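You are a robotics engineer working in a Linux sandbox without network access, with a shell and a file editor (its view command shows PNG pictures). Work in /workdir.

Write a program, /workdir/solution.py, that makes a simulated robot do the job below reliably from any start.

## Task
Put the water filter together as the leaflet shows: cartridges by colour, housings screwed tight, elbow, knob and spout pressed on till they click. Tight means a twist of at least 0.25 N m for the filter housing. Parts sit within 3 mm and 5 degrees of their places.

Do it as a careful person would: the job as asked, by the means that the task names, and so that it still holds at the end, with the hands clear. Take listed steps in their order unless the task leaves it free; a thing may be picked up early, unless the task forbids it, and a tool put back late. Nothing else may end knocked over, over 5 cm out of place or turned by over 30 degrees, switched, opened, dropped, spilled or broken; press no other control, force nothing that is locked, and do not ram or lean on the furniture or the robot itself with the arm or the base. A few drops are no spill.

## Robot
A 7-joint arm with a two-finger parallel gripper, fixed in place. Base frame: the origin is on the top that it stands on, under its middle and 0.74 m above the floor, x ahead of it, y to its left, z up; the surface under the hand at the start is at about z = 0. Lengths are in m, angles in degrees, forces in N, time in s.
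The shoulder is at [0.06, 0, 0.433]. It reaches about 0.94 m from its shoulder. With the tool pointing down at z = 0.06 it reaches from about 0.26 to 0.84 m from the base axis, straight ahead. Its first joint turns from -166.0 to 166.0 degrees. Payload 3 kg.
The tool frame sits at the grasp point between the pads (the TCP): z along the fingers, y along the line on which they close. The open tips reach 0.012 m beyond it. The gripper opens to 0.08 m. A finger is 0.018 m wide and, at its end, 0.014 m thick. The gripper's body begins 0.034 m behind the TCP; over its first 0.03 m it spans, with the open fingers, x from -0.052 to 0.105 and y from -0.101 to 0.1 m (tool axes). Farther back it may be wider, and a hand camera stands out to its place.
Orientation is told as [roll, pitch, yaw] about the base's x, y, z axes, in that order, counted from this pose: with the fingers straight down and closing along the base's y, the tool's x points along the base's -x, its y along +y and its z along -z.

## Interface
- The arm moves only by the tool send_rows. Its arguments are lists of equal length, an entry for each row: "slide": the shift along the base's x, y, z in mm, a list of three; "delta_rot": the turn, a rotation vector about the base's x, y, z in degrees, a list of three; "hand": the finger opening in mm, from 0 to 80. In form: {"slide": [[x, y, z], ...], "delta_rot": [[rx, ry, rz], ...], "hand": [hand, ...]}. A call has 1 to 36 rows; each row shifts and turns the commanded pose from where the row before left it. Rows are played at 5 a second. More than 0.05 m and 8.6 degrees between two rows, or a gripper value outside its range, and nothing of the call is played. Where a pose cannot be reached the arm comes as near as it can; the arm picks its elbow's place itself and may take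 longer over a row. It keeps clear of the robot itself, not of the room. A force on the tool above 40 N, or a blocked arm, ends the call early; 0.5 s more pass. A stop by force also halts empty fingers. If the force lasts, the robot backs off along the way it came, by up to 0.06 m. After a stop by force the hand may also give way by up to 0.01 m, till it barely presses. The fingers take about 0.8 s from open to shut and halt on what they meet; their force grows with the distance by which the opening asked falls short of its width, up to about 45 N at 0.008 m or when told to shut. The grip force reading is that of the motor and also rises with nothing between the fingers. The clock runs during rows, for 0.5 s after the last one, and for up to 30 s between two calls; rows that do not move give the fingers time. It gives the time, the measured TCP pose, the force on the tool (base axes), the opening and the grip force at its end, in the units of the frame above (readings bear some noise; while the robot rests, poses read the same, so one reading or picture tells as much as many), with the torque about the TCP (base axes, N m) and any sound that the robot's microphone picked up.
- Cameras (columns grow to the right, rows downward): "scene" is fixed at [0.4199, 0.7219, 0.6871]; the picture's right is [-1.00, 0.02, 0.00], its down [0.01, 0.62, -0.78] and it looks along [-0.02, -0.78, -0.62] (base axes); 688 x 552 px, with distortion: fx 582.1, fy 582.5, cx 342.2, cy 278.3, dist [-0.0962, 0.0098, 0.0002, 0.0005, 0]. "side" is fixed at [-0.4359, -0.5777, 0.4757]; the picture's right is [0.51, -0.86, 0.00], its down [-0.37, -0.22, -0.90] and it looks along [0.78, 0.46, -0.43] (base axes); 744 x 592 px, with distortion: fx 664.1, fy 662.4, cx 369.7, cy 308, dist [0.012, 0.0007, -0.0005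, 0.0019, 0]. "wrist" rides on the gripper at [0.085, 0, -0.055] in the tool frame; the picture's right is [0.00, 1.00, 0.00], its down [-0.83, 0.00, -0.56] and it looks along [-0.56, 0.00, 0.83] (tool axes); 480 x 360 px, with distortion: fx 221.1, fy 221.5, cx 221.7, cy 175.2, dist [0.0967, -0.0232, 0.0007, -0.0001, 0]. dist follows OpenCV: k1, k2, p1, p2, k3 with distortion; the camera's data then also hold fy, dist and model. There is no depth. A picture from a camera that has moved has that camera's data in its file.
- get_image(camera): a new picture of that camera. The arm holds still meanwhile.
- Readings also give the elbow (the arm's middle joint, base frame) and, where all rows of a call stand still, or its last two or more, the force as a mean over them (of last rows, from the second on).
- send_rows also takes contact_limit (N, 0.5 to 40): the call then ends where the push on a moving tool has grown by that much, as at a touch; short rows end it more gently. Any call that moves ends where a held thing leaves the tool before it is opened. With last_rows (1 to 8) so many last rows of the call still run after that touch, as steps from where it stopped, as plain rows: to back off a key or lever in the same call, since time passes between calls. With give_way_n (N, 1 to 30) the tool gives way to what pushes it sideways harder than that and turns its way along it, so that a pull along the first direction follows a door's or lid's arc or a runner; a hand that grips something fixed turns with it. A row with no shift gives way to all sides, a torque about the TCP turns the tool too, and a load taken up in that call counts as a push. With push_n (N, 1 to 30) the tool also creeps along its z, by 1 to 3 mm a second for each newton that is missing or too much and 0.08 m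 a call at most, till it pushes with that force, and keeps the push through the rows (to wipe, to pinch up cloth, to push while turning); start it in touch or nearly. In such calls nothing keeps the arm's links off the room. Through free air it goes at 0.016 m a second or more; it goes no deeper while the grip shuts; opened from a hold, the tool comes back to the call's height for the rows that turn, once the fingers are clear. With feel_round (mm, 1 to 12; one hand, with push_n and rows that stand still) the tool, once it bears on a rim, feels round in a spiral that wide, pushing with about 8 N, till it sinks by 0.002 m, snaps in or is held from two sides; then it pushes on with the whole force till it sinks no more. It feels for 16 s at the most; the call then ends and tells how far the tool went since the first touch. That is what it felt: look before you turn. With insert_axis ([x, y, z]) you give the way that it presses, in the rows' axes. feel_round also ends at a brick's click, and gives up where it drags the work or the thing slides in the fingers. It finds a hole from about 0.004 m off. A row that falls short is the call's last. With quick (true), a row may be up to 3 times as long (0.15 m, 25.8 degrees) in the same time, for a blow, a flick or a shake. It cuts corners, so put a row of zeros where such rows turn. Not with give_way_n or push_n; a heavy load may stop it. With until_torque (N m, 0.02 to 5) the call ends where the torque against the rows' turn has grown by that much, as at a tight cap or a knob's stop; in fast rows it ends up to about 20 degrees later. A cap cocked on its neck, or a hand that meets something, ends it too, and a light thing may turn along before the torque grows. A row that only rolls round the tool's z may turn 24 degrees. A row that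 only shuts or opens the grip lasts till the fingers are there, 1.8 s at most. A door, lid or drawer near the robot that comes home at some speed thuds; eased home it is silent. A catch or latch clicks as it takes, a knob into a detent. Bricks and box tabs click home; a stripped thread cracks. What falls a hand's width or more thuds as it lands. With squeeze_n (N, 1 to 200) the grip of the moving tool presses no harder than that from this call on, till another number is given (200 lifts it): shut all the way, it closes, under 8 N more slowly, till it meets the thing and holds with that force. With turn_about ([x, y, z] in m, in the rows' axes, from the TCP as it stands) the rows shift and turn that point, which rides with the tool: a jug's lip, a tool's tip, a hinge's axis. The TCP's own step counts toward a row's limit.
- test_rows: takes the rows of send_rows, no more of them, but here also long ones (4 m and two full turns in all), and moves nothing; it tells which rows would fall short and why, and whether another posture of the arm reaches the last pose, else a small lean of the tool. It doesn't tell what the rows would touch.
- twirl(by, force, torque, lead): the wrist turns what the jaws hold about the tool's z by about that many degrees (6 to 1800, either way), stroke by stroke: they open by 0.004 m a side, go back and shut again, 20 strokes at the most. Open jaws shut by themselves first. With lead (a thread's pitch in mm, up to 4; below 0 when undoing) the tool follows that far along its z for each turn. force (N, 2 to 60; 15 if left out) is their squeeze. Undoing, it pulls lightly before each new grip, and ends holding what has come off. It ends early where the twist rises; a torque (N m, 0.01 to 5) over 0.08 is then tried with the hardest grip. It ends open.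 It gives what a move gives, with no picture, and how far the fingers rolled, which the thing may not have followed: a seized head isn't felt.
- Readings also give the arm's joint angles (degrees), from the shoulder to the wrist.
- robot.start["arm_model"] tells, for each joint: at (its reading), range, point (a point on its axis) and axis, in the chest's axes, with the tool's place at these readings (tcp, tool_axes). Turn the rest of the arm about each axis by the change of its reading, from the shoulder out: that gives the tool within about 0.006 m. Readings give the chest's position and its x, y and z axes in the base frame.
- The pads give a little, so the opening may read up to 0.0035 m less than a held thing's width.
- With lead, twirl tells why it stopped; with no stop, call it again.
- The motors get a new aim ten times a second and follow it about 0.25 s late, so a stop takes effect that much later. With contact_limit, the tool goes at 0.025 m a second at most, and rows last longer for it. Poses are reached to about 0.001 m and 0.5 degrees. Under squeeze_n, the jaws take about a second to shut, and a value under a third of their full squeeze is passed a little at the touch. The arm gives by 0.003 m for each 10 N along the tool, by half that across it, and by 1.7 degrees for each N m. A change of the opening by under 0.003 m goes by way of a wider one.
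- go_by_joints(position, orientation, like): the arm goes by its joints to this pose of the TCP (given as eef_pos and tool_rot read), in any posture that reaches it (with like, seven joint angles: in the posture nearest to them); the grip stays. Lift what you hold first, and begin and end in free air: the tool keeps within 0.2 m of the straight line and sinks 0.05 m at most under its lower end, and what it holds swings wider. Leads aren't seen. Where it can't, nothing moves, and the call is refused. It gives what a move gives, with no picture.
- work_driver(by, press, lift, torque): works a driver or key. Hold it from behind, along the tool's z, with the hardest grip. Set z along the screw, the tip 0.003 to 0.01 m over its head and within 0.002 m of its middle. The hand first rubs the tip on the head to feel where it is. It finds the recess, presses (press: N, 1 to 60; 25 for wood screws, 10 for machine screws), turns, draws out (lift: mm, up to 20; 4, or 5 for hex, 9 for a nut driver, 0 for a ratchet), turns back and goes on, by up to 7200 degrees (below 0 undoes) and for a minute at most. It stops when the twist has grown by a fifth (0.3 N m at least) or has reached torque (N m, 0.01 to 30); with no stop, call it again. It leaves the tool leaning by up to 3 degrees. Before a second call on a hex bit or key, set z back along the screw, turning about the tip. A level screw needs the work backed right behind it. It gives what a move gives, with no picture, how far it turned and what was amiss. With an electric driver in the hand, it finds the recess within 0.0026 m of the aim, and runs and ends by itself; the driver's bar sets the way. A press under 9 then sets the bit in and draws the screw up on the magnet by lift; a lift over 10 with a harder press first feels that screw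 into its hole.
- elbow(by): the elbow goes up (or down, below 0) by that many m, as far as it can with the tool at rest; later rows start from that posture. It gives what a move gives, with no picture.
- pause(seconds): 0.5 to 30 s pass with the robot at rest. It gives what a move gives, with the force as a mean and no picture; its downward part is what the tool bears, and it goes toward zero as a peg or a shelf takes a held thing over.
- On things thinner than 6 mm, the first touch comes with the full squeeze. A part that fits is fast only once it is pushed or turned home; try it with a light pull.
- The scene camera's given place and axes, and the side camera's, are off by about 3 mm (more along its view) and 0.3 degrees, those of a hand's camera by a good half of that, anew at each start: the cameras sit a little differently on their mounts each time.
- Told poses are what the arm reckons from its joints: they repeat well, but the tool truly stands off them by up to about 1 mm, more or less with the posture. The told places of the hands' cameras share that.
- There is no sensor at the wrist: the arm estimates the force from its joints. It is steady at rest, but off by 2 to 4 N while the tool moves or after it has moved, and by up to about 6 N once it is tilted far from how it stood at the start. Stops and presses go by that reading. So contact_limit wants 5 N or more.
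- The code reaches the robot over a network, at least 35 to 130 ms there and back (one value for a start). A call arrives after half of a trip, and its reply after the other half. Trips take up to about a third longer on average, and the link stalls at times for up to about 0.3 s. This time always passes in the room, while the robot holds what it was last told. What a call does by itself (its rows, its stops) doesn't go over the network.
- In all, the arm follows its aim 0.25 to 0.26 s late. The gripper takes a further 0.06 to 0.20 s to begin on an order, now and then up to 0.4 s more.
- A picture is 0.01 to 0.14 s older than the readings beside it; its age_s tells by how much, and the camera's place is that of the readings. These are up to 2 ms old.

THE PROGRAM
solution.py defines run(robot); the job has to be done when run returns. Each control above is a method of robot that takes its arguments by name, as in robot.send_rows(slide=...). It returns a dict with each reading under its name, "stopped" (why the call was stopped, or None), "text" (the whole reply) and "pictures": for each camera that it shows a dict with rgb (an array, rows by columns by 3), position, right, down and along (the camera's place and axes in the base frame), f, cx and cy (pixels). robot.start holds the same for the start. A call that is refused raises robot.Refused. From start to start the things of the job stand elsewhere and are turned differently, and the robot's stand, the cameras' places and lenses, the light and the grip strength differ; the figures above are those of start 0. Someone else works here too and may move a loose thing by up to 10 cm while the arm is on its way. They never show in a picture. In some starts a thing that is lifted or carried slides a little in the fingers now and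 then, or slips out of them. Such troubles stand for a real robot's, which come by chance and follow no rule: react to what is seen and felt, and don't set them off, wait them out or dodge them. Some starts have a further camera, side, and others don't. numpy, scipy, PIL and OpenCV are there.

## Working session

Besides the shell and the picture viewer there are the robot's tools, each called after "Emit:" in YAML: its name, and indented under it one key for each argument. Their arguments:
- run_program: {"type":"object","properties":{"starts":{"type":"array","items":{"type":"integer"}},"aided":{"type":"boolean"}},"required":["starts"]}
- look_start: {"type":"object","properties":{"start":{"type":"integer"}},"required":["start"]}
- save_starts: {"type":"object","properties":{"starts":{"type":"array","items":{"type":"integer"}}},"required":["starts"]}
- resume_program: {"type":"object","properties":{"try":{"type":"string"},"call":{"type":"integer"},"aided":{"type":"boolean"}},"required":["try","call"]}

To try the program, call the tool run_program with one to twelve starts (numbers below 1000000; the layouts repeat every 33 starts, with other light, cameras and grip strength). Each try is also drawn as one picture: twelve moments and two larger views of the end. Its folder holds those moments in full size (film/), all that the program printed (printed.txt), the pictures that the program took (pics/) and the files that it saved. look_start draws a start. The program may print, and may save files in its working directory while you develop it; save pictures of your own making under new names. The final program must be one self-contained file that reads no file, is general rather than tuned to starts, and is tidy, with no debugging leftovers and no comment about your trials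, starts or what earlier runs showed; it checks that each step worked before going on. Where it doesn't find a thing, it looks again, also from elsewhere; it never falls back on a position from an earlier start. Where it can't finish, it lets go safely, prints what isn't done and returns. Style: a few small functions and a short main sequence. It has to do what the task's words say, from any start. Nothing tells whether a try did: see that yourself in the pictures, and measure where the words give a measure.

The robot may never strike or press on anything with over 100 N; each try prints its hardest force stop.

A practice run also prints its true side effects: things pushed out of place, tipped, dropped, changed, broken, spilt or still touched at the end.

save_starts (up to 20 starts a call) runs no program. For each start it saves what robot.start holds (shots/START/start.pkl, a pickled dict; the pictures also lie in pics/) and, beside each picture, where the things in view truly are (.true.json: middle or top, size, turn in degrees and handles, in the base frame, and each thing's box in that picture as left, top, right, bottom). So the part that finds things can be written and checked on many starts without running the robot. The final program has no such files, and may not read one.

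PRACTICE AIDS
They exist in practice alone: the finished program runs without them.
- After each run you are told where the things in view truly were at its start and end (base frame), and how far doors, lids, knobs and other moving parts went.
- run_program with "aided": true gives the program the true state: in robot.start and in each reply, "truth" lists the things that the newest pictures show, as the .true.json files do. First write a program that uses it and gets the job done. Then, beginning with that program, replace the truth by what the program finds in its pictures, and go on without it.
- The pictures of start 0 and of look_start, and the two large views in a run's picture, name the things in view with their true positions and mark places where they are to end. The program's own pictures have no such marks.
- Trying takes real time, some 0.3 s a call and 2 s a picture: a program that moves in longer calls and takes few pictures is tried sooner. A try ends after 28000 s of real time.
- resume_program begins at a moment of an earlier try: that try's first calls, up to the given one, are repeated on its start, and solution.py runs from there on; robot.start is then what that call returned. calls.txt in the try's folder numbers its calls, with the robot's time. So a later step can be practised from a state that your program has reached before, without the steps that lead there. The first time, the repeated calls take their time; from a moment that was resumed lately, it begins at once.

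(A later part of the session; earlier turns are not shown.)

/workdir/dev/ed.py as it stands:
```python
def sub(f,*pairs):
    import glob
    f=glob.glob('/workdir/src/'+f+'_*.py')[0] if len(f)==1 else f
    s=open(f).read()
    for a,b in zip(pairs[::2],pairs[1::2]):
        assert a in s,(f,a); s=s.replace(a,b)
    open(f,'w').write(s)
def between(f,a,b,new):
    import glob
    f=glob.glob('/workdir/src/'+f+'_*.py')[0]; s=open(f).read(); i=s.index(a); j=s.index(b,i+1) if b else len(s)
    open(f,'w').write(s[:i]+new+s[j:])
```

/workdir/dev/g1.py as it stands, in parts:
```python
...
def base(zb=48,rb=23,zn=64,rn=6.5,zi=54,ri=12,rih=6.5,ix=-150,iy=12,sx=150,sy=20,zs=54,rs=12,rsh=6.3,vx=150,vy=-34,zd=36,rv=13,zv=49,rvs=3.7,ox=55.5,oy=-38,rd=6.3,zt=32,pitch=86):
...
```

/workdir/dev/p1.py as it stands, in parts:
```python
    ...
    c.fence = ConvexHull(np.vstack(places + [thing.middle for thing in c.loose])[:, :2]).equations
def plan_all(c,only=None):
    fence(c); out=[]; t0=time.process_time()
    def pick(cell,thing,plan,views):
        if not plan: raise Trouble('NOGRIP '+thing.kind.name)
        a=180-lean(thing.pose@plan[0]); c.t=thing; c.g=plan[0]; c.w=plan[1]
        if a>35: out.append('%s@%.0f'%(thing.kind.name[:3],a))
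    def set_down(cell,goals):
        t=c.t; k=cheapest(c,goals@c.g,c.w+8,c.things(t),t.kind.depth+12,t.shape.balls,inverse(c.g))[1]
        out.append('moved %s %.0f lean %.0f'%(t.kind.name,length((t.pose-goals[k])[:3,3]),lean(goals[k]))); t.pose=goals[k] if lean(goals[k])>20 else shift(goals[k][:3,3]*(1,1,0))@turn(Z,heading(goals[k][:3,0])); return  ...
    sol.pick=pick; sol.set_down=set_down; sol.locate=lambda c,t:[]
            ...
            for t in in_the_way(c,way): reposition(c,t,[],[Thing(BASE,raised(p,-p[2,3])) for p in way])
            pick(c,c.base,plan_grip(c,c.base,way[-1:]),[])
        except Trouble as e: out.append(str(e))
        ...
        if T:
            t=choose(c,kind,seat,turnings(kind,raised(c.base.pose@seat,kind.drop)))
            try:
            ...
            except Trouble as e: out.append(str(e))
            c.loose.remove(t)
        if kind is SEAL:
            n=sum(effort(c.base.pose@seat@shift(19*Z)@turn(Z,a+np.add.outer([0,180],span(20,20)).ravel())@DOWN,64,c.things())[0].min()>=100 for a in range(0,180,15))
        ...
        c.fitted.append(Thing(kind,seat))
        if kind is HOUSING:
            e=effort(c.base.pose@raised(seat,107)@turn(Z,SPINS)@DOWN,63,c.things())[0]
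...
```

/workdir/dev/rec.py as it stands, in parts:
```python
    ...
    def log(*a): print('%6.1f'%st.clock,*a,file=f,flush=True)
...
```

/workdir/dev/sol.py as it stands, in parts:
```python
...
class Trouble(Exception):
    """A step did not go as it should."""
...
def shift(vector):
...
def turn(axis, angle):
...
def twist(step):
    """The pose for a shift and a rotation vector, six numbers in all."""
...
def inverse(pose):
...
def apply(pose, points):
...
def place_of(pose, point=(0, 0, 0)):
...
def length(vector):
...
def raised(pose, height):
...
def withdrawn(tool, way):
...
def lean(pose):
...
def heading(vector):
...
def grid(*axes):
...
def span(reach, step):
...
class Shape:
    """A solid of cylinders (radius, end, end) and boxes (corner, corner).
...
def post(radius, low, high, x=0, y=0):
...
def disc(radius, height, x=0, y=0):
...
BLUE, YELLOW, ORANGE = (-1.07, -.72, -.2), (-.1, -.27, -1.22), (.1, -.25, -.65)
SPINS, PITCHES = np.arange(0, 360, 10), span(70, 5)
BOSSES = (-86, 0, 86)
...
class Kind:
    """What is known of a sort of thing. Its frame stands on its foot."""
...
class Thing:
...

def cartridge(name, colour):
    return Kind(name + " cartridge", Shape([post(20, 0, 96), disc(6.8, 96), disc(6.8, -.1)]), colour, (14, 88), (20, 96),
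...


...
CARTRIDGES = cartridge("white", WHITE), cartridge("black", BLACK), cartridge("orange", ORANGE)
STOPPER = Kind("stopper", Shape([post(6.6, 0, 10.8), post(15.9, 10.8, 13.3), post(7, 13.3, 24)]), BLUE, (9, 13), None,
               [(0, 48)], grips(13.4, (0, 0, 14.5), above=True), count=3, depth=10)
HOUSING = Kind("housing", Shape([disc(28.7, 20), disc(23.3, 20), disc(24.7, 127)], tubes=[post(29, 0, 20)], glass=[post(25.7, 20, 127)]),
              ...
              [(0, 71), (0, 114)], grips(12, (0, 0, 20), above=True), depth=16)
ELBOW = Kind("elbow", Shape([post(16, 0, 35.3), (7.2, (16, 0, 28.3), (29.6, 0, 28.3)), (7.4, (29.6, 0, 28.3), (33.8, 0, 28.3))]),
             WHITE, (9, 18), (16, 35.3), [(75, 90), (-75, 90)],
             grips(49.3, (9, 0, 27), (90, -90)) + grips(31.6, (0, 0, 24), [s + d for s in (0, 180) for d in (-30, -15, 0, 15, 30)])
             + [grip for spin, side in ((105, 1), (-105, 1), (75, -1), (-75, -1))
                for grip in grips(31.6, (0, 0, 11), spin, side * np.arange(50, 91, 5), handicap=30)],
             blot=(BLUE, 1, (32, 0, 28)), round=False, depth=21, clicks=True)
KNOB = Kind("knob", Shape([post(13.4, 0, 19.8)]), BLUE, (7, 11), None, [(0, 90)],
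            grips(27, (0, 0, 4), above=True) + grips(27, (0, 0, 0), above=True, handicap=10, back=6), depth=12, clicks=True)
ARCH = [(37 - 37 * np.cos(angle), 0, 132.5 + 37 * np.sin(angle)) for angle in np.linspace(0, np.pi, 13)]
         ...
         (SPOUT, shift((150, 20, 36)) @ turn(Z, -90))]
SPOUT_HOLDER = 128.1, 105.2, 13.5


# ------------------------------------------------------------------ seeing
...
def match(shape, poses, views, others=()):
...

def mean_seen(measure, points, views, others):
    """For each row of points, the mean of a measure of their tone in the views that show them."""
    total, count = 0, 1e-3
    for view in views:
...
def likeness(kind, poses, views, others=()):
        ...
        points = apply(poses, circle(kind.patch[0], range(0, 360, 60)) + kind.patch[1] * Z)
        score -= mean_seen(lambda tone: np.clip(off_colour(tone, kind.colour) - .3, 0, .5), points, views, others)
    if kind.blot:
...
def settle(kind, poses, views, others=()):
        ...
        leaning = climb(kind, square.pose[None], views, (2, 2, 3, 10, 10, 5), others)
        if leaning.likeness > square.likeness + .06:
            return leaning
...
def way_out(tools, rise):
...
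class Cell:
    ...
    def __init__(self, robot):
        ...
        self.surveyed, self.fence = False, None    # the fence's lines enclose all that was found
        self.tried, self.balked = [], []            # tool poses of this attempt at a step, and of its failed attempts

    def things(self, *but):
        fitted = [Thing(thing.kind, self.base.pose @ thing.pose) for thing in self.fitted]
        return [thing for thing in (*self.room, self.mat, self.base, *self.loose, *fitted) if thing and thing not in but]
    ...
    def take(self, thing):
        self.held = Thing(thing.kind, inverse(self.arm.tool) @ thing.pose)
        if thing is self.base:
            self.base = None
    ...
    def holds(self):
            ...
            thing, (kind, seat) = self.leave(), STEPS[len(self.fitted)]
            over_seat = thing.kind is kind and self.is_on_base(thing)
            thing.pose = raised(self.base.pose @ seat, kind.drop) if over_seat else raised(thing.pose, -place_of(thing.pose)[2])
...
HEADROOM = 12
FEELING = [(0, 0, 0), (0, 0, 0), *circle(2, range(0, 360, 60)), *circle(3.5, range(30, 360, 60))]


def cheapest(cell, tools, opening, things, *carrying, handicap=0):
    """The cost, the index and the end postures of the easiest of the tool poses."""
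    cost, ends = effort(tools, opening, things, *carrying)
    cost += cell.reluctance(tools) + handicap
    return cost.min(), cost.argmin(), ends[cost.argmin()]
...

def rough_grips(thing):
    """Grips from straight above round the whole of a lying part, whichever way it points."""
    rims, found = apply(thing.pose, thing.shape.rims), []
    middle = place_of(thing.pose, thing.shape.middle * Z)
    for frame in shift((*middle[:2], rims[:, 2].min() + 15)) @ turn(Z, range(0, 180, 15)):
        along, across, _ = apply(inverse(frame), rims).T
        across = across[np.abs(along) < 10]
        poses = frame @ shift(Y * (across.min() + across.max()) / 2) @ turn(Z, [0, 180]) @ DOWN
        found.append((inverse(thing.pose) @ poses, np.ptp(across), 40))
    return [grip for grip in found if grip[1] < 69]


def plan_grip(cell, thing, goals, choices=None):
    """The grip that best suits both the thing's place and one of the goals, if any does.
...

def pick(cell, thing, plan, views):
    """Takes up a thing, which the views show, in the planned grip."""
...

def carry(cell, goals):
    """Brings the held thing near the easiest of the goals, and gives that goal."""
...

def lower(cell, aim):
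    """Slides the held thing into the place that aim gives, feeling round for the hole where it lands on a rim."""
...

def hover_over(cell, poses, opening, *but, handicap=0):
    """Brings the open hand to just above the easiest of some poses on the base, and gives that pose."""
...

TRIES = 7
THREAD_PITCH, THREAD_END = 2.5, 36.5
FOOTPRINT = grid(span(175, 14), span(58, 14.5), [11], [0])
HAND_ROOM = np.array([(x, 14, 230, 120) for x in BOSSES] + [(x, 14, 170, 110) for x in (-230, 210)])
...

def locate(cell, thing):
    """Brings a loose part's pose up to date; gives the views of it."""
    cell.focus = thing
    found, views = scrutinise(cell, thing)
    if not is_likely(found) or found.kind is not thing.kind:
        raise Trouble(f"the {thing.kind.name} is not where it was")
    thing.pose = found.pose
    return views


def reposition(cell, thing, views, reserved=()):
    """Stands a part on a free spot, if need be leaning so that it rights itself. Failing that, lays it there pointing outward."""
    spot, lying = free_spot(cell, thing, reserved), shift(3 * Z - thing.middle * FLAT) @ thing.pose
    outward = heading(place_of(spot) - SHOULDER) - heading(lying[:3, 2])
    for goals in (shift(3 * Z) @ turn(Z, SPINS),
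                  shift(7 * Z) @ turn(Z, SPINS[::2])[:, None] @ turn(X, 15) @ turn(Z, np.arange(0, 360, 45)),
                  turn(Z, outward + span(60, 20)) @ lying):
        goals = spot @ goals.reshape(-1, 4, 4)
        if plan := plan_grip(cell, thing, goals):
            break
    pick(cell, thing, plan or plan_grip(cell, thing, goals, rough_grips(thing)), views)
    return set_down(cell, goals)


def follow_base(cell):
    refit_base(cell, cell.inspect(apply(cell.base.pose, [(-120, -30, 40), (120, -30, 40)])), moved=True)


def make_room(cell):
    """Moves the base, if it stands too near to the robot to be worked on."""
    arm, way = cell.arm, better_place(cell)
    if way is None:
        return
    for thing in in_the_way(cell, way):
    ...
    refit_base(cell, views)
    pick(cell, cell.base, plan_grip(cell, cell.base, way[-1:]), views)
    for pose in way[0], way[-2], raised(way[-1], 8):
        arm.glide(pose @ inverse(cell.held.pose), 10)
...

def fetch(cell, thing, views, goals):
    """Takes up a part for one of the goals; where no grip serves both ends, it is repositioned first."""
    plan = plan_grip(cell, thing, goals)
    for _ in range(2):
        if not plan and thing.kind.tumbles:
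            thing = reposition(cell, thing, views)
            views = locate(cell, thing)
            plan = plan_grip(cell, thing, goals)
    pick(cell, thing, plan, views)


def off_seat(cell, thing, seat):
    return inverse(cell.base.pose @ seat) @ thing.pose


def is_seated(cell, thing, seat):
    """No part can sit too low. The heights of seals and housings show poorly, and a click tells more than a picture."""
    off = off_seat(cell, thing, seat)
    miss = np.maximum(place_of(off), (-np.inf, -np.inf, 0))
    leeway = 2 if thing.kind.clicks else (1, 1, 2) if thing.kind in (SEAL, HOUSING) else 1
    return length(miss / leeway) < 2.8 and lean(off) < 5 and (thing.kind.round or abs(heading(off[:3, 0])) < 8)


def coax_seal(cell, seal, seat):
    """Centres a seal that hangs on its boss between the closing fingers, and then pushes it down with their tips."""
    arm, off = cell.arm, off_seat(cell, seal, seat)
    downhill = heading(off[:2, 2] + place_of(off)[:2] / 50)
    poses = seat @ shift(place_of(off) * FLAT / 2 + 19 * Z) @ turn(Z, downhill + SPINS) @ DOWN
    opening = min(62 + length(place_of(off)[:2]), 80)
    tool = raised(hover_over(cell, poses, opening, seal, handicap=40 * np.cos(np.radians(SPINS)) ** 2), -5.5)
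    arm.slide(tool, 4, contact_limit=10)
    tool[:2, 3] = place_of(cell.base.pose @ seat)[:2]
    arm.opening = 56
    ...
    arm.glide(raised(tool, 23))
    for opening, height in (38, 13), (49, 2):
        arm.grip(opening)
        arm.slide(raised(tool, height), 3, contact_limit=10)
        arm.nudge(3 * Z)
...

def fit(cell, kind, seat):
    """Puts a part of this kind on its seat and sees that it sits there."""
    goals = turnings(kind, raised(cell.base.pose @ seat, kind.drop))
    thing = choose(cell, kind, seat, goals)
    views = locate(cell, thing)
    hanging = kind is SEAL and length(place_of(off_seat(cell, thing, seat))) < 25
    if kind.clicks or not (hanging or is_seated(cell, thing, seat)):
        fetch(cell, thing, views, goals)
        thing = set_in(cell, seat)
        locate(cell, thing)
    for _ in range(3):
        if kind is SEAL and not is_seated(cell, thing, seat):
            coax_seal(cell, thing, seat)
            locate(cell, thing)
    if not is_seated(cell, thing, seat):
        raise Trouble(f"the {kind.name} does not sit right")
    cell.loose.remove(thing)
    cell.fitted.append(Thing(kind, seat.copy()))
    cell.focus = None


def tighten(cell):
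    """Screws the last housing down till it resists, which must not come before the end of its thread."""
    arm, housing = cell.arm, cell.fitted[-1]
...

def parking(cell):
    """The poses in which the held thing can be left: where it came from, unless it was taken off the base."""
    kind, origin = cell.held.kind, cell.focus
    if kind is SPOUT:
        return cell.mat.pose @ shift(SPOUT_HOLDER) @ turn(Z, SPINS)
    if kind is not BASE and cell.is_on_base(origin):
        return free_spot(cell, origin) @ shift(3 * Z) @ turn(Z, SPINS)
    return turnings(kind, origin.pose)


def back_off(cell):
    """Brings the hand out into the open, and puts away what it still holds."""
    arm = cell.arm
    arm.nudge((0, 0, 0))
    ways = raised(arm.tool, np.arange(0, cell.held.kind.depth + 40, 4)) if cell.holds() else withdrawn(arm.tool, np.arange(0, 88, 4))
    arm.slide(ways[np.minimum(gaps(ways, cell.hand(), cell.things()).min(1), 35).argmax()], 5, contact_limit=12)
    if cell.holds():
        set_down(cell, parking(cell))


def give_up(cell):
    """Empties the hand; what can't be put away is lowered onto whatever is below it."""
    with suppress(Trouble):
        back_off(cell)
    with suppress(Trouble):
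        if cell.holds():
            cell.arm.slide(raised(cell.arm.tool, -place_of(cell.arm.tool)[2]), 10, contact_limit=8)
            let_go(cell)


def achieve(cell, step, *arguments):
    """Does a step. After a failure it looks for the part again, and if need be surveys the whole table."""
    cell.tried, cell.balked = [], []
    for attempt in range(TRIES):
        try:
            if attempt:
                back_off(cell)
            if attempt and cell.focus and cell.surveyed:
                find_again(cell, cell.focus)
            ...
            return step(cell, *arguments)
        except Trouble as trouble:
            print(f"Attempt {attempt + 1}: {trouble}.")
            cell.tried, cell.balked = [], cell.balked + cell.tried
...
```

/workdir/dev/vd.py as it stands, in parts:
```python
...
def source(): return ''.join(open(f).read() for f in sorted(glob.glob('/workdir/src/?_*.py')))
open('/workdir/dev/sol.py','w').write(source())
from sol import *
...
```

```bash
cd /workdir; cp -r src src_backup_0140; cd dev; cat > /tmp/e1.py <<'E'
import sys; sys.path.insert(0,'/workdir/dev')
from ed import *
# parts
sub('b','''SPINS, PITCHES = np.arange(0, 360, 10), span(70, 5)''','''SPINS, PITCHES, ALL_ROUND = np.arange(0, 360, 10), span(70, 5), np.arange(0, 360, 5)''',
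'''STOPPER = Kind("stopper", Shape([post(6.6, 0, 10.8), post(15.9, 10.8, 13.3), post(7, 13.3, 24)]), BLUE, (9, 13), None,
               [(0, 48)], grips(13.4, (0, 0, 14.5), above=True), count=3, depth=10)''',
'''STOPPER = Kind("stopper", Shape([post(6.4, .3, 10.4), post(15.9, 10.4, 12.9), post(6.8, 12.9, 23.4)]), BLUE, (9, 13), None, [(0, 45)],
               grips(13.4, (0, 0, 14.5), above=True) + grips(31.6, (0, 0, 11.5), None, ALL_ROUND, handicap=30, back=7), count=3, depth=10)''',
'''Shape([post(16, 0, 35.3), (7.2''','''Shape([post(16, 0, 35.3), disc(12.5, -.1), (7.2''',
'''[(75, 90), (-75, 90)],''','''[(75, 90), (-75, 90), (0, 180)],''',
'''side * np.arange(50, 91, 5), handicap=30)],''','''side * np.arange(50, 91, 5), handicap=30)]
             + grips(49.3, (9, 0, 22), (90, -90), ALL_ROUND[15:-14], handicap=30, back=6),''',
'''KNOB = Kind("knob", Shape([post(13.4, 0, 19.8)]), BLUE, (7, 11), None, [(0, 90)],
            grips(27, (0, 0, 4), above=True) + grips(27, (0, 0, 0), above=True, handicap=10, back=6), depth=12, clicks=True)''',
'''KNOB = Kind("knob", Shape([post(13.4, 0, 19.8), disc(4.4, -.1)]), BLUE, (7, 11), None, [(0, 90), (0, 180)],
            grips(27, (0, 0, 4), above=True) + grips(27, (0, 0, 10), None, ALL_ROUND, handicap=15, back=7), depth=12, clicks=True)''',
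'''SPOUT_HOLDER = 128.1, 105.2, 13.5
''','''SPOUT_HOLDER = 128.1, 105.2, 13.5
STOPPER_TURNED = shift(23.7 * Z) @ turn(X, 180)
''')
# finding
sub('d','''def mean_seen(measure, points, views, others):
    """For each row of points, the mean of a measure of their tone in the views that show them."""
    total, count = 0, 1e-3''','''def mean_seen(measure, points, views, others, unseen=0):
    """For each row of points, the mean of a measure of their tone in the views that show them."""
    total, count = unseen / 10, .1''',
'''- .3, 0, .5), points, views, others)''','''- .3, 0, .5), points, views, others, .3)''',
'''        if leaning.likeness > square.likeness + .06:''','''        if leaning.likeness > square.likeness + (.06 if length(leaning.pose[:3, 2] - square.pose[:3, 2]) > .15 else .15):''')
# cell
sub('g','''        self.tried, self.balked = [], []            # tool poses of this attempt at a step, and of its failed attempts
''','''        self.tried, self.balked = [], []            # tool poses of this attempt at a step, and of its failed attempts
        self.taken, self.glimpses = None, []        # the held thing's pose when it was taken, and the views of it since
        self.upset = set()                          # kinds of which a part has fallen or was found lying
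''',
'''        self.held = Thing(thing.kind, inverse(self.arm.tool) @ thing.pose)
''','''        self.taken, self.glimpses = inverse(self.arm.tool) @ thing.pose, []
        self.held = Thing(thing.kind, self.taken)
''',
'''            over_seat = thing.kind''','''            self.upset.add(thing.kind)
            over_seat = thing.kind''')
# handling
between('i','FEELING = ','\n\n\ndef cheapest','''FEELING = sorted(grid(span(9.2, 2.3), span(4, 2), [0]), key=lambda offset: length(offset * (1, 2.2, 0)))''')
between('i','def rough_grips','def plan_grip','''def rough_grips(thing):
    """Grips from above round the whole of a lying part, whichever way it points."""
    rims, found = apply(thing.pose, thing.shape.rims), []
    middle = place_of(thing.pose, thing.shape.middle * Z)
    for frame in shift((*middle[:2], rims[:, 2].min() + 3)) @ turn(Z, range(0, 360, 15)):
        along, across, _ = apply(inverse(frame), rims).T
        across = across[np.abs(along) < 10]
        found += [(inverse(thing.pose) @ frame @ poses, width, 40) for poses, width, _
                  in grips(np.ptp(across), Y * (across.min() + across.max()) / 2, 0, span(40, 20), above=True) if width < 69]
    return found


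''')
between('i','def pick','def carry','''def is_peg(cell, thing, width):
    """The two ends of a fallen stopper look alike, but a light grip tells the thinner peg from the cap."""
    if thing.kind is not STOPPER or STOPPER not in cell.upset or width > 14:
        return False
    cell.arm.grip(12)
    return cell.arm.width < 13.3


def pick(cell, thing, plan, views):
    """Takes up a thing, which the views show, in the planned grip. One that proves to be upside down is left where it is."""
    if not plan:
        raise Trouble(f"there is no way to grip the {thing.kind.name}")
    arm, others, (grip, width, joints) = cell.arm, cell.things(thing), plan
    arm.grip(width + 11)
    tool = thing.pose @ grip
    go_near(cell, tool, joints, [tool, *way_out(tool, lift_of(thing))])
    thing.pose = refine(thing.shape, thing.pose, [*views, arm.view()], (1.5, 1.5, .3, .3, .3, 1), others=others)
    arm.glide(withdrawn(thing.pose @ grip, 25))
    if match(thing.shape, thing.pose[None], [arm.view()], others)[0] < .1:
        raise Trouble(f"the {thing.kind.name} is not where it was")
    ease_to(cell, thing.pose @ grip)
    if is_peg(cell, thing, width):
        thing.pose = thing.pose @ STOPPER_TURNED
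        arm.grip(width + 11)
        arm.glide(withdrawn(arm.tool, 85))
        return
    arm.grip(0)
    if abs(arm.width - width) > 2.5:
        arm.grip(width + 11)
        raise Trouble(f"the grip missed the {thing.kind.name}")
    cell.take(thing)
    if thing.kind is not BASE:
        for pose in way_out(arm.tool, lift_of(thing))[1::2]:
            arm.glide(pose, 12)


def level_axes(tool):
    """Upright axes at the tool, with y along the line on which its fingers close."""
    return shift(place_of(tool)) @ turn(Z, heading(tool[:3, 1]) - 90)


def refit_held(cell, view):
    """Finds from the latest views how the held thing sits between the fingers, where it may have slid down or swung."""
    view.told = inverse(view.tool) @ view.told
    cell.glimpses = [*cell.glimpses[-2:], view]
    shape, axes = cell.held.shape, inverse(view.tool) @ level_axes(view.tool)
    slips = grid([0], [0], np.arange(-14, 5), [0], span(20, 1), [0])
    poses = axes @ twist(slips) @ inverse(axes) @ cell.taken
    pose = poses[np.argmax(match(shape, poses, cell.glimpses) - length(slips) / 60)]
    cell.held.pose = refine(shape, pose, cell.glimpses, (.5, .5, 1, .5, .7, 1), axes)


''')
between('i','def lower','def hover_over','''def descend(cell, goal, rim, force):
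    """Lowers the held thing from above a rim to the goal or to a touch, and tells how far it stays above the goal."""
    arm = cell.arm
    arm.glide(raised(goal @ inverse(cell.held.pose), rim + 7))
    for height, pace in [(rim + 3, 2), *[(20, 5), (7, 3)] * bool(rim > 30), (-1, 2)]:
        arm.slide(shift(shortfall(cell, raised(goal, height))) @ arm.tool, pace, contact_limit=force)
        if arm.stopped:
            break
    return -shortfall(cell, goal)[2]


def press(arm, clicks):
    """Pushes the held part down till it has clicked once more and is home, eases off, and tells whether it has clicked."""
    for _ in range(14):
        if arm.push < (27 if arm.clicks == clicks else 8):
            arm.nudge(-1.2 * Z)
    arm.nudge(max(arm.push - 9, 0) / 3.3 * Z)
    return arm.clicks > clicks


def lower(cell, aim, to_click=False):
    """Slides the held thing into the place that aim gives.

    Where it lands on a rim it feels round for the hole, most of all along the line on which it may have swung.
    """
    arm, kind = cell.arm, cell.held.kind
    rim, clicks = kind.depth, arm.clicks
    arm.glide(raised(aim() @ inverse(cell.held.pose), rim + HEADROOM))
    for count, force in (1, 8), (7, 12), (17, 12):
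        goal = aim()
        for offset in FEELING[:count]:
            height = descend(cell, shift(level_axes(arm.tool)[:3, :3] @ offset) @ goal, rim, force)
            if (height < kind.depth / 2 and press(arm, clicks)) if to_click else height < 4:
                return
            rim = max(height, kind.depth * to_click)
            arm.glide(raised(arm.tool, rim - height + HEADROOM))
    raise Trouble(f"the {kind.name} does not go in")


def let_go(cell):
    arm = cell.arm
    arm.grip(arm.width + cell.held.kind.slack)
    thing = cell.leave()
    arm.glide(withdrawn(arm.tool, 85))
    return thing


def set_down(cell, goals):
    def aim():
        refit_held(cell, cell.arm.view())
        return raised(goal, -2)

    goal = carry(cell, goals)
    lower(cell, aim)
    return let_go(cell)


def set_in(cell, seat):
    """Brings the held part to its seat on the base, steering by the pictures, and leaves it there."""
    def aim():
        view = cell.arm.view()
        refit_base(cell, [view])
        refit_held(cell, view)
        return cell.base.pose @ seat

    kind, clicks = cell.held.kind, cell.arm.clicks
    seat = inverse(cell.base.pose) @ carry(cell, turnings(kind, raised(cell.base.pose @ seat, kind.drop)))
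    lower(cell, aim, kind.clicks)
    thing = let_go(cell)
    if kind.clicks and cell.arm.clicks == clicks:
        raise Trouble(f"the {kind.name} has come off again")
    return thing


''')
# job
between('j','def locate','def follow_base','''def locate(cell, thing):
    """Brings a loose part's pose up to date; gives the views of it."""
    cell.focus = thing
    found, views = scrutinise(cell, thing)
    if not is_likely(found) or found.kind is not thing.kind:
        raise Trouble(f"the {thing.kind.name} is not where it was")
    if lean(found.pose) > 20:
        cell.upset.add(thing.kind)
    upside_down = thing.kind is STOPPER and lean(thing.pose) > 90 > lean(found.pose)
    thing.pose = found.pose @ STOPPER_TURNED if upside_down else found.pose
    return views


def layings(thing, spot):
    """Sets of poses in which a part may be left on a spot: from upright to ever more tipped, and last as it lies but pointing outward."""
    for tip in range(0, 20 if thing.kind.tall else max(int(lean(thing.pose)) - 25, 1), 15):
        spins = turn(Z, SPINS[::3])[:, None] @ turn(Y, tip) if tip else np.eye(4)
        poses = (spins @ turn(Z, SPINS) @ shift(-thing.shape.middle * Z)).reshape(-1, 4, 4)
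        yield spot @ raised(poses, 3 - apply(poses, thing.shape.rims)[..., 2].min(1))
    lying = shift(-thing.middle * FLAT) @ raised(thing.pose, 3 - apply(thing.pose, thing.shape.rims)[:, 2].min())
    yield spot @ turn(Z, heading(place_of(spot) - SHOULDER) - heading(lying[:3, 2]) + span(60, 20)) @ lying


def reposition(cell, thing, views, reserved=()):
    """Moves a part to a free spot, and leaves it there as nearly upright as the hand can turn it."""
    for goals in layings(thing, free_spot(cell, thing, reserved)):
        if plan := plan_grip(cell, thing, goals):
            break
    pick(cell, thing, plan or plan_grip(cell, thing, goals, rough_grips(thing)), views)
    return set_down(cell, goals) if cell.held else thing


''')
sub('j','''    pick(cell, cell.base, plan_grip(cell, cell.base, way[-1:]), views)
''','''    choices = [grip for grip in BASE.grips if gaps(grip[0], HAND_BALLS, [Thing(BASE, np.eye(4))]).min() > 2]
    pick(cell, cell.base, plan_grip(cell, cell.base, way[-1:], choices), views)
''',
'''    for opening, height in (38, 13), (49, 2):
        arm.grip(opening)
        arm.slide(raised(tool, height), 3, contact_limit=10)''','''    for opening, height in (38, 16), (49, 2):
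        arm.grip(opening)
        arm.slide(raised(tool, height), 2, contact_limit=10)''')
between('j','def fetch','def off_seat','''def fetch(cell, thing, views, goals):
    """Takes up a part for one of the goals; as long as no grip serves both ends, it is repositioned."""
    for _ in range(6):
        plan = plan_grip(cell, thing, goals)
        if plan or not thing.kind.tumbles:
            pick(cell, thing, plan, views)
        else:
            thing = reposition(cell, thing, views)
        if cell.held:
            return
        views = locate(cell, thing)
    raise Trouble(f"the {thing.kind.name} can't be turned the right way up")


''')
between('j','def is_seated','def coax_seal','''def is_seated(cell, thing, seat):
    """Parts can't sink into their seats, so heights below them count less. Those of seals and housings show poorly."""
    off = off_seat(cell, thing, seat)
    x, y, z = place_of(off)
    height = (max(z, 0) + min(z + 3, 0)) / (2 if thing.kind in (SEAL, HOUSING) else 1)
    return length(np.array([x, y, height])) < 2.8 and lean(off) < 5


def points_right(cell, thing, seat):
    """Whether a part that has clicked home is turned as the leaflet shows."""
    views, angles = cell.inspect([thing.middle] * 2), span(180, 2)
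    refit_base(cell, views)
    scores = likeness(thing.kind, cell.base.pose @ seat @ turn(Z, angles), views, cell.things(thing))
    return scores[np.abs(angles) < 5].max() > scores.max() - .05


''')
between('j','def fit','def tighten','''def fit(cell, kind, seat):
    """Puts a part of this kind on its seat and sees that it sits there."""
    goals = turnings(kind, raised(cell.base.pose @ seat, kind.drop))
    thing = choose(cell, kind, seat, goals)
    views = locate(cell, thing)
    hanging = kind is SEAL and length(place_of(off_seat(cell, thing, seat))) < 25
    if kind.clicks or not (hanging or is_seated(cell, thing, seat)):
        fetch(cell, thing, views, goals)
        thing = set_in(cell, seat)
        if not kind.clicks:
            locate(cell, thing)
    for _ in range(3):
        if kind is SEAL and not is_seated(cell, thing, seat):
            coax_seal(cell, thing, seat)
            locate(cell, thing)
    if not (points_right if kind.clicks else is_seated)(cell, thing, seat):
        raise Trouble(f"the {kind.name} does not sit right")
    cell.loose.remove(thing)
    cell.fitted.append(Thing(kind, seat.copy()))
    cell.focus = None


''')
between('j','def parking','def achieve','''def parking(cell):
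    """The poses in which the held part can be left: where it came from, unless it was taken off the base."""
    kind, origin = cell.held.kind, cell.focus
    if kind is SPOUT:
        return cell.mat.pose @ shift(SPOUT_HOLDER) @ turn(Z, SPINS)
    if cell.is_on_base(origin):
        return free_spot(cell, origin) @ shift(3 * Z) @ turn(Z, SPINS)
    return turnings(kind, origin.pose)


def put_down(cell):
    """Lowers the held thing onto whatever is below it."""
    cell.arm.slide(raised(cell.arm.tool, -place_of(cell.arm.tool)[2]), 4, contact_limit=8)
    let_go(cell)


def back_off(cell):
    """Brings the hand out into the open, and puts away what it still holds."""
    arm = cell.arm
    arm.nudge((0, 0, 0))
    if cell.holds() and cell.held.kind is BASE:
        put_down(cell)
    ways = raised(arm.tool, np.arange(0, cell.held.kind.depth + 40, 4)) if cell.held else withdrawn(arm.tool, np.arange(0, 88, 4))
    arm.slide(ways[np.minimum(gaps(ways, cell.hand(), cell.things()).min(1), 35).argmax()], 5, contact_limit=12)
    if cell.holds():
        set_down(cell, parking(cell))


def give_up(cell):
    """Empties the hand, if need be on the spot."""
    with suppress(*FAILURES):
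        back_off(cell)
    with suppress(*FAILURES):
        if cell.holds():
            put_down(cell)


''')
sub('j','''        except Trouble as trouble:
            print(f"Attempt''','''        except FAILURES as trouble:
            print(f"Attempt''','''TRIES = 7
''','''TRIES = 7
FAILURES = Trouble, ValueError, IndexError      # the last two come where the pictures leave nothing to compute with
''')
E
python3 /tmp/e1.py; cd ../runs; grep -h ">> is_seated  <\(housing\|seal\|stopper\|white\|black\|orange\|screen\)" 025*/log.txt | grep True | sed 's/.*is_seated  <//; s/ cartridge//' | awk '{k=$1; z=$4; s=$12; d=z-s; if(!(k in lo)||d<lo[k]) lo[k]=d; if(!(k in hi)||d>hi[k]) hi[k]=d} END{for(k in lo) print k,lo[k],hi[k]}'; grep -h ">> is_seated  <housing" 025*/log.txt | grep True | awk '{printf "%s ",$7}'
```

```text
orange -2.4 0.2
screen -2.4 1.3
white -1.9 0.7
stopper -13.4 2.3
seal 0.9 4.5
black -3.3 0.6
housing -5.4 1.1
43.2 43.7 43.9 42.2 42.7 42.0 44.5 43.5 43.3 43.3 45.1 39.9 43.1 42.9 42.1 43.9 43.3 43.4 42.5 41.9 38.8 42.9 43.0 43.5 42.8 43.1 43.7 44.0 44.4 43.6 43.5 40.0 38.6 43.4 43.5 43.1 
```

```bash
cd /workdir/dev; cat > q26.py <<'E'
from vd import *
import re,collections
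# replays the close looks of small parts on the table
res=collections.defaultdict(list); ims=[]
for run in sorted(glob.glob('/workdir/runs/025*'))+sorted(glob.glob('/workdir/runs/023*')):
    L=open(run+'/log.txt').read().split('\n'); run=run.split('/')[-1]; k=0
    try: c=state(run)
    except: continue
    for i,l in enumerate(L):
        if ' view ' in l and '#' in l: n=int(l.split()[-1])
        m=re.search(r'>> scrutinise .* -> <(stopper|knob|elbow) (\S+) (\S+) (\S+) lean (\S+) yaw (\S+) L([\d.-]+)',l)
        if m and float(m.group(4))<20 and 'is_seated' in L[i+1] and (m.group(1)!='stopper' or (k:=k+1)<2):
            V=views(run,n-1,n); kind=KINDS[m.group(1)]; p=np.array([float(x) for x in m.group(2,3,4)])
            if float(m.group(5))>20: continue
            c.inspect=lambda *a:V; c.loose=[]
            t=scrutinise(c,Thing(kind,shift(p)))[0]
            res[kind.name].append('%s%s/%.0f/%.2f(%s)'%('' if t.kind is kind else '!!',run[-3:],lean(t.pose),t.likeness,m.group(7)[1:]))
            if kind is KNOB and len(ims)<8: ims.append(draw(V[0],[],t.middle,22,200,1.6))
for k in res: print(k,*res[k])
show(ims,8)
E
time python3 q26.py
```

```text
stopper 102/3/0.69(.68) 104/1/0.62(.62) 108/0/0.63(.64) 109/2/0.65(.64) 111/0/0.64(.63) 119/0/0.64(.64) 120/0/0.58(.61) 122/1/0.69(.65) 128/0/0.64(.65) 129/0/0.66(.66) 131/0/0.60(.59) 132/0/0.67(.62) 101/0/0.68(.67) 109/0/0.66(.66) 110/0/0.59(.58) 113/0/0.54(.55) 115/0/0.62(.64) 120/0/0.62(.58) 124/0/0.67(.67) 126/0/0.69(.69) 128/0/0.65(.66) 131/0/0.61(.62)Traceback (most recent call last):
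  File "/workdir/dev/q26.py", line 20, in <module>
    show(ims,8)
    ~~~~^^^^^^^
  File "/workdir/dev/vd.py", line 26, in show
    def show(ims,cols): save('/workdir/tmp/a.png',tile(ims,cols))
                                                  ~~~~^^^^^^^^^^
  File "/workdir/dev/lib.py", line 37, in tile
    h=max(i.shape[0] for i in ims); w=max(i.shape[1] for i in ims); rows=(len(ims)+cols-1)//cols
ValueError: max() iterable argument is empty

real	0m17.734s
user	0m17.415s
sys	0m0.217s
```

```bash
cd /workdir/dev; python3 - <<'E'
import re
s=open('p1.py').read()
s=s.replace("c.t=thing; c.g=plan[0]; c.w=plan[1]","c.t=thing; c.g=plan[0]; c.w=plan[1]; c.held=thing")
s=s.replace("        t=c.t; k=","        c.held=None; t=c.t; k=")
s=s.replace("t.pose=goals[k] if lean(goals[k])>20 else shift(goals[k][:3,3]*(1,1,0))@turn(Z,heading(goals[k][:3,0])); return t","t.pose=land(t.kind,goals[k]); return t")
s=s.replace("def plan_all(","""def land(kind,pose):
    tips=[0]+[t for _,t in kind.tumbles]+[135]*(kind is STOPPER); tip=min(tips,key=lambda t:abs(t-lean(pose))-(8 if t==45 else 0))
    roll=[r for r,t in [(0,0),(0,135),*kind.tumbles] if t==tip][0]
    return lay_at(kind,place_of(pose,kind.shape.middle),heading(pose[:3,2]) if tip else heading(pose[:3,0]),tip,roll)
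def lay_at(kind,p,yaw,tip,roll=0):
    T=shift(p*FLAT)@turn(Z,yaw)@turn(Y,tip)@turn(Z,roll)@shift(-kind.shape.middle*Z); return raised(T,-apply(T,kind.shape.rims)[:,2].min())
def plan_all(""")
s=s.replace("pick(c,c.base,plan_grip(c,c.base,way[-1:]),[])","pick(c,c.base,plan_grip(c,c.base,way[-1:],[grip for grip in BASE.grips if gaps(grip[0], HAND_BALLS, [Thing(BASE, np.eye(4))]).min() > 2]),[]); c.held=None; out.append('base pitch %.0f'%(180-lean(c.g)))")
s=s.replace("            try:\n                if \"K\"","""            if 'TIP' in os.environ and kind.name in os.environ['K']:
                tip=int(os.environ['TIP']); t.pose=lay_at(kind,t.middle,np.random.rand()*360,tip,75*(kind is ELBOW and tip==90))
            try:
                if \"K\"""")
s=s.replace("            c.loose.remove(t)","            c.loose.remove(t); c.held=None")
s=s.replace("t=choose(c,kind,seat,turnings(kind,raised(c.base.pose@seat,kind.drop)))","t=T[0] if 'K' in os.environ else choose(c,kind,seat,turnings(kind,raised(c.base.pose@seat,kind.drop)))")
s=s.replace("if kind is SEAL:","if kind is SEAL and 'K' not in os.environ:").replace("if kind is HOUSING:","if kind is HOUSING and 'K' not in os.environ:")
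open('p1.py','w').write(s)
E
time K=none python3 p1.py $(seq 0 32) | cut -c1-170 | grep -v "^[0-9]* r[0-9]* ("
```

```text
0 [ 30.  60. -45.] lift 40 2s | bas@40 | base pitch 40 | r349 (4s)
2 [-105.   30.    0.] lift 40 15s | base pitch 20 | r328 (16s)
3 [-105.  -30.   37.] lift 40 11s | moved housing 123 lean 0 | base pitch 20 | r359 (12s)
5 [-30.  15.   7.] lift 40 1s | base pitch 0 | r358 (1s)
7 [-45.  45.  45.] lift 40 16s | base pitch 10 | r361 (16s)
8 [-30.  45.  22.] lift 40 6s | base pitch 10 | r352 (6s)
9 [-90. 135.   0.] lift 30 4s | moved white cartridge 295 lean 0 | moved black cartridge 286 lean 0 | base pitch 30 | r350 (8s)
10 [-45.  75.   0.] lift 40 10s | moved stopper 353 lean 0 | base pitch 10 | r348 (11s)
11 [-60.  45.  15.] lift 40 0s | base pitch 10 | r346 (1s)
12 [-45.  45.  38.] lift 30 19s | base pitch 10 | r362 (20s)
13 [ 15. -15.   0.] lift 40 1s | base pitch 0 | r371 (2s)
14 [ 15. -30.   0.] lift 40 1s | base pitch 10 | r346 (1s)
15 [-45. -45. -38.] lift 40 4s | base pitch 10 | r351 (4s)
16 [-15.  15. -30.] lift 30 1s | base pitch 10 | r360 (1s)
17 [ 0. 15.  7.] lift 40 1s | base pitch 0 | r348 (1s)
18 [-15.  60.   7.] lift 40 3s | base pitch 0 | r357 (3s)
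19 [-15.  60.  22.] lift 40 1s | base pitch 10 | r351 (2s)
20 [  90. -120.   15.] lift 30 3s | base pitch 30 | r344 (4s)
21 [-15. 120.   7.] lift 40 5s | moved stopper 415 lean 0 | base pitch 30 | r335 (7s)
22 [   0. -105.    0.] lift 40 3s | moved stopper 280 lean 0 | base pitch 20 | r342 (5s)
23 [-120.   90.    7.] lift 15 8s | moved white cartridge 706 lean 0 | moved stopper 273 lean 0 | bas@40 | base pitch 40 | r345 (12s)
27 [-15. 120.   7.] lift 30 2s | moved black cartridge 549 lean 0 | moved screen 337 lean 0 | base pitch 30 | r336 (7s)
30 [-30.  60.  30.] lift 40 15s | base pitch 30 | r343 (16s)
31 [-45.  15.  15.] lift 40 1s | base pitch 10 | r352 (1s)
32 [-30.  60. -15.] lift 40 4s | base pitch 10 | r335 (5s)
real	2m42.251s
user	2m40.260s
sys	0m0.750s
```

```bash
cd /workdir/dev; sed -i 's/ and .is_seated. in L\[i+1\] and (m.group(1)!=.stopper. or (k:=k+1)<2)/ and m.group(1)!="stopper" and n>c.d["n"]/' q26.py; grep -n "if m and" q26.py; time python3 q26.py
```

```text
12:        if m and float(m.group(4))<20 and m.group(1)!="stopper" and n>c.d["n"]:
elbow 102/0/0.66(.67) 104/0/0.65(.66) 104/0/0.42(.43) 108/0/0.38(.39) 109/0/0.37(.38) 109/16/0.64(.65) 111/0/0.64(.65) 111/0/0.67(.68) 111/0/0.61(.62) 111/0/-0.25(0.08) 111/0/0.63(.64) 111/0/0.56(.58) 119/0/0.65(.65) 119/0/0.03(.13) 120/0/0.41(.51) 120/90/0.07(0.05) 122/0/0.46(.47) 128/0/0.53(.53) 129/0/0.38(.45) 129/0/0.41(.42) 129/0/0.45(.46) 131/0/0.50(.51) 132/0/0.54(.54) 101/0/0.44(.55) 101/0/0.39(.47) 101/18/0.56(.56) 102/0/0.67(.68) 109/0/0.38(.39) 110/0/0.68(.69) 113/0/0.52(.53) 115/0/0.52(.53) 124/0/0.53(.54) 126/0/0.60(.61) 126/0/0.60(.61) 126/0/0.52(.54) 126/0/0.51(.62) 128/0/0.68(.68)
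knob 102/0/0.73(.74) 104/0/0.71(.72) 108/0/0.69(.69) 109/0/0.65(.66) 109/0/0.65(.65) 111/0/0.70(.71) 111/0/0.70(.70) 111/0/0.71(.71) 119/0/0.61(.61) 119/0/0.64(.64) 120/0/0.65(.65) 120/0/0.64(.64) 122/0/0.64(.66) 128/0/0.72(.73) 129/0/0.75(.75) 129/0/0.76(.76) 129/0/0.76(.77) 131/0/0.72(.72) 101/0/0.72(.73) 101/0/0.71(.71) 101/0/0.73(.73) 102/0/0.71(.78) 108/0/0.70(.71) 108/0/0.70(.71) 108/0/0.70(.71) 109/0/0.65(.65) 110/0/0.74(.74) 110/0/0.75(.75) 110/0/0.74(.75) 113/0/0.63(.63) !!113/45/-0.06(0.28) 113/90/-0.18(0.27) 113/18/0.57(.58) 113/0/0.51(.52) 113/15/0.60(.59) 115/0/0.68(.69) 124/0/0.74(.74) 126/0/0.74(.75) 126/0/0.74(.75) 128/0/0.72(.73) 131/0/0.60(.60) 131/0/0.61(.62)
real	0m53.675s
user	0m53.148s
sys	0m0.451s
```

View /workdir/tmp/a.png

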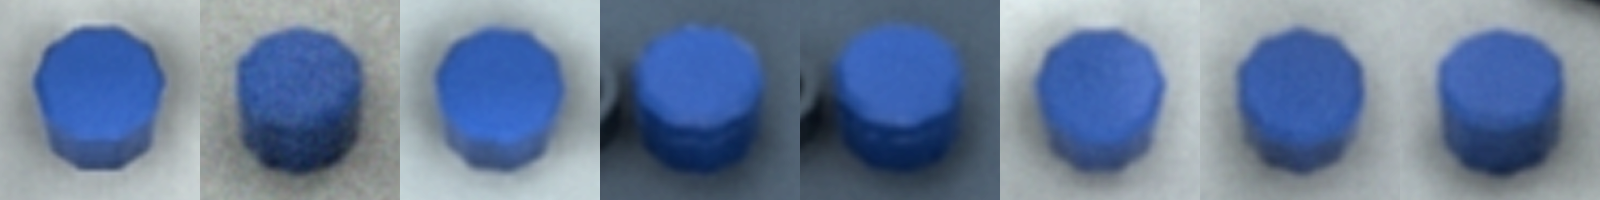

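```bash
cd /workdir/dev; cat > q27.py <<'E'
from vd import *
import re
cases=[]; ims=[]
for run in sorted(glob.glob('/workdir/runs/025*'))+sorted(glob.glob('/workdir/runs/023*')):
    L=open(run+'/log.txt').read().split('\n'); run=run.split('/')[-1]
    for i,l in enumerate(L):
        if ' view ' in l and '#' in l: n=int(l.split()[-1])
        m=re.search(r'>> pick  <elbow (\S+) (\S+) (\S+) lean (\S+) yaw (\S+)',l)
        if m and float(m.group(3))<20 and float(m.group(4))<8:
            V=views(run,n-3,n); t=[t for t in V[0].truth if 'elbow' in t['name']][0]
            p=shift([float(m.group(1)),float(m.group(2)),t['foot_top_z'][0]*1000])@turn(Z,float(m.group(5)))
            p=refine(ELBOW.shape,p,V,(1.5,1.5,.01,0,0,2))
            print(run[-3:],t['size'],t['foot_top_z'],t.get('tilt'),'L %.2f'%likeness(ELBOW,p[None],V[:2])[0],'m %.2f'%match(ELBOW.shape,p[None],V[:2])[0],end=' | ')
            cases.append((p,V,(1,1,.5,0,0,2)))
            if run[-3:] in('120','129','101','108'): ims+=[draw(v,[(ELBOW.shape,p)]*k,place_of(p,(5,0,18)),34,260,1.2) for v in (V[0],V[1],V[3]) for k in(0,1)]
            break
def make(r,h,s,z,a,b,t): return Shape([post(r, 0, h), (s, (16, 0, z), (a, 0, z)), (t, (a, 0, z), (b, 0, z))])
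dims(make,dict(r=16,h=35.3,s=7.2,z=28.3,a=29.6,b=33.8,t=7.4),cases)
show(ims,6)
E
python3 q27.py
```

```text
102 [0.032, 0.05, 0.036] [0.008, 0.044] 0 L 0.64 m 0.51 | 104 [0.032, 0.05, 0.036] [0.008, 0.044] 0 L 0.64 m 0.50 | 108 [0.032, 0.05, 0.036] [0.0, 0.036] 0 L 0.37 m 0.32 | 111 [0.032, 0.05, 0.036] [0.0, 0.036] 0 L 0.53 m 0.40 | 119 [0.032, 0.05, 0.036] [0.008, 0.044] 0 L 0.63 m 0.50 | 120 [0.032, 0.05, 0.036] [0.0, 0.036] 0 L 0.41 m 0.36 | 122 [0.032, 0.05, 0.036] [0.0, 0.036] 0 L 0.43 m 0.35 | 128 [0.032, 0.05, 0.036] [0.008, 0.044] 0 L 0.49 m 0.53 | 129 [0.032, 0.05, 0.036] [0.0, 0.036] 0 L 0.45 m 0.43 | 131 [0.032, 0.05, 0.036] [0.0, 0.036] 0 L 0.50 m 0.50 | 132 [0.032, 0.05, 0.036] [0.0, 0.036] 0 L 0.53 m 0.51 | 110 [0.032, 0.05, 0.036] [0.0, 0.036] 0 L 0.63 m 0.49 | 113 [0.032, 0.05, 0.036] [0.0, 0.036] 0 L 0.53 m 0.43 | 115 [0.032, 0.05, 0.036] [0.0, 0.036] 0 L 0.49 m 0.40 | 126 [0.032, 0.05, 0.036] [0.0, 0.036] 0 L 0.59 m 0.45 | 128 [0.032, 0.05, 0.036] [0.008, 0.044] 0 L 0.67 m 0.63 | {'r': 16.1, 'h': 32.9, 's': 7.0, 'z': 28.2, 'a': 29.8, 'b': 34.0, 't': 7.1} res 0.3 7051
```

View /workdir/tmp/a.png

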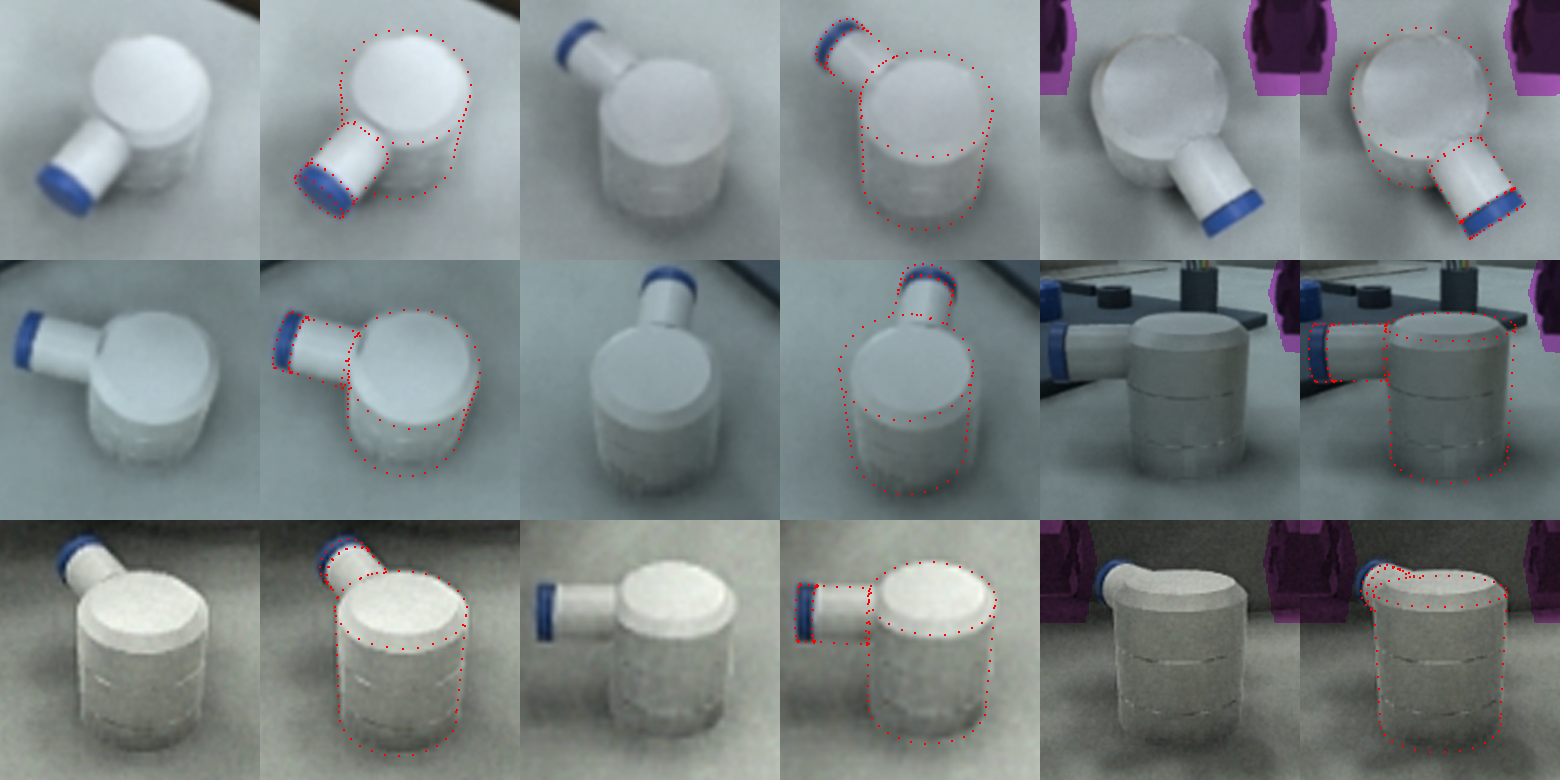

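```bash
cd /workdir/dev; python3 - <<'E'
s=open('q27.py').read()
s=s[:s.index('def make')].replace("print(run[-3:]","(run[-3:]").replace(",end=' | ')",")").replace("if run[-3:] in(","if 0 and run[-3:] in(")+'''
def make(r,l,h,q,g): return Shape([post(r, l, h), post(q,h,g), (7, (16, 0, 28.2), (29.8, 0, 28.2)), (7.1, (29.8, 0, 28.2), (34, 0, 28.2))])
p,poses=dims(make,dict(r=16,l=0,h=33,q=14.3,g=35.8),cases)
def tubes(r,l,h,q,g): return Shape([post(q,h,g), (7, (16, 0, 28.2), (29.8, 0, 28.2)), (7.1, (29.8, 0, 28.2), (34, 0, 28.2))],tubes=[post(r, l, h)])
for S in (ELBOW.shape,make(**p),tubes(**p),Shape([disc(p['r'],0),disc(p['q'],p['g']), (7, (16, 0, 28.2), (29.8, 0, 28.2)), (7.1, (29.8, 0, 28.2), (34, 0, 28.2))],tubes=[post(p['r'], 0, p['h']+1)])):
    K=Kind('e',S,WHITE,(9,18),blot=ELBOW.blot,round=False); out=[]
    for (q,V,_),P in zip(cases,poses):
        sq=climb(K,q[None],V[:2],(2.5,2.5,0,0,0,5)); le=climb(K,sq.pose[None],V[:2],(2,2,3,10,10,5))
        out.append((sq.likeness,le.likeness-sq.likeness,length(place_of(sq.pose-P)[:2])))
    out=np.array(out); print('L',out[:,0].mean().round(2),out[:,0].min().round(2),'gain',out[:,1].mean().round(2),out[:,1].max().round(2),'err',out[:,2].mean().round(2),out[:,2].max().round(2))
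'''
open('q27.py','w').write(s)
E
python3 q27.py
```

```text
{'r': 16.1, 'l': -0.0, 'h': 32.9, 'q': 16.1, 'g': 32.9} res 0.29 8796
L 0.55 0.38 gain 0.02 0.09 err 0.83 2.66
L 0.61 0.44 gain 0.02 0.12 err 0.74 2.3
L 0.58 0.45 gain 0.02 0.11 err 0.7 2.16
L 0.57 0.42 gain 0.01 0.07 err 0.64 1.84
```

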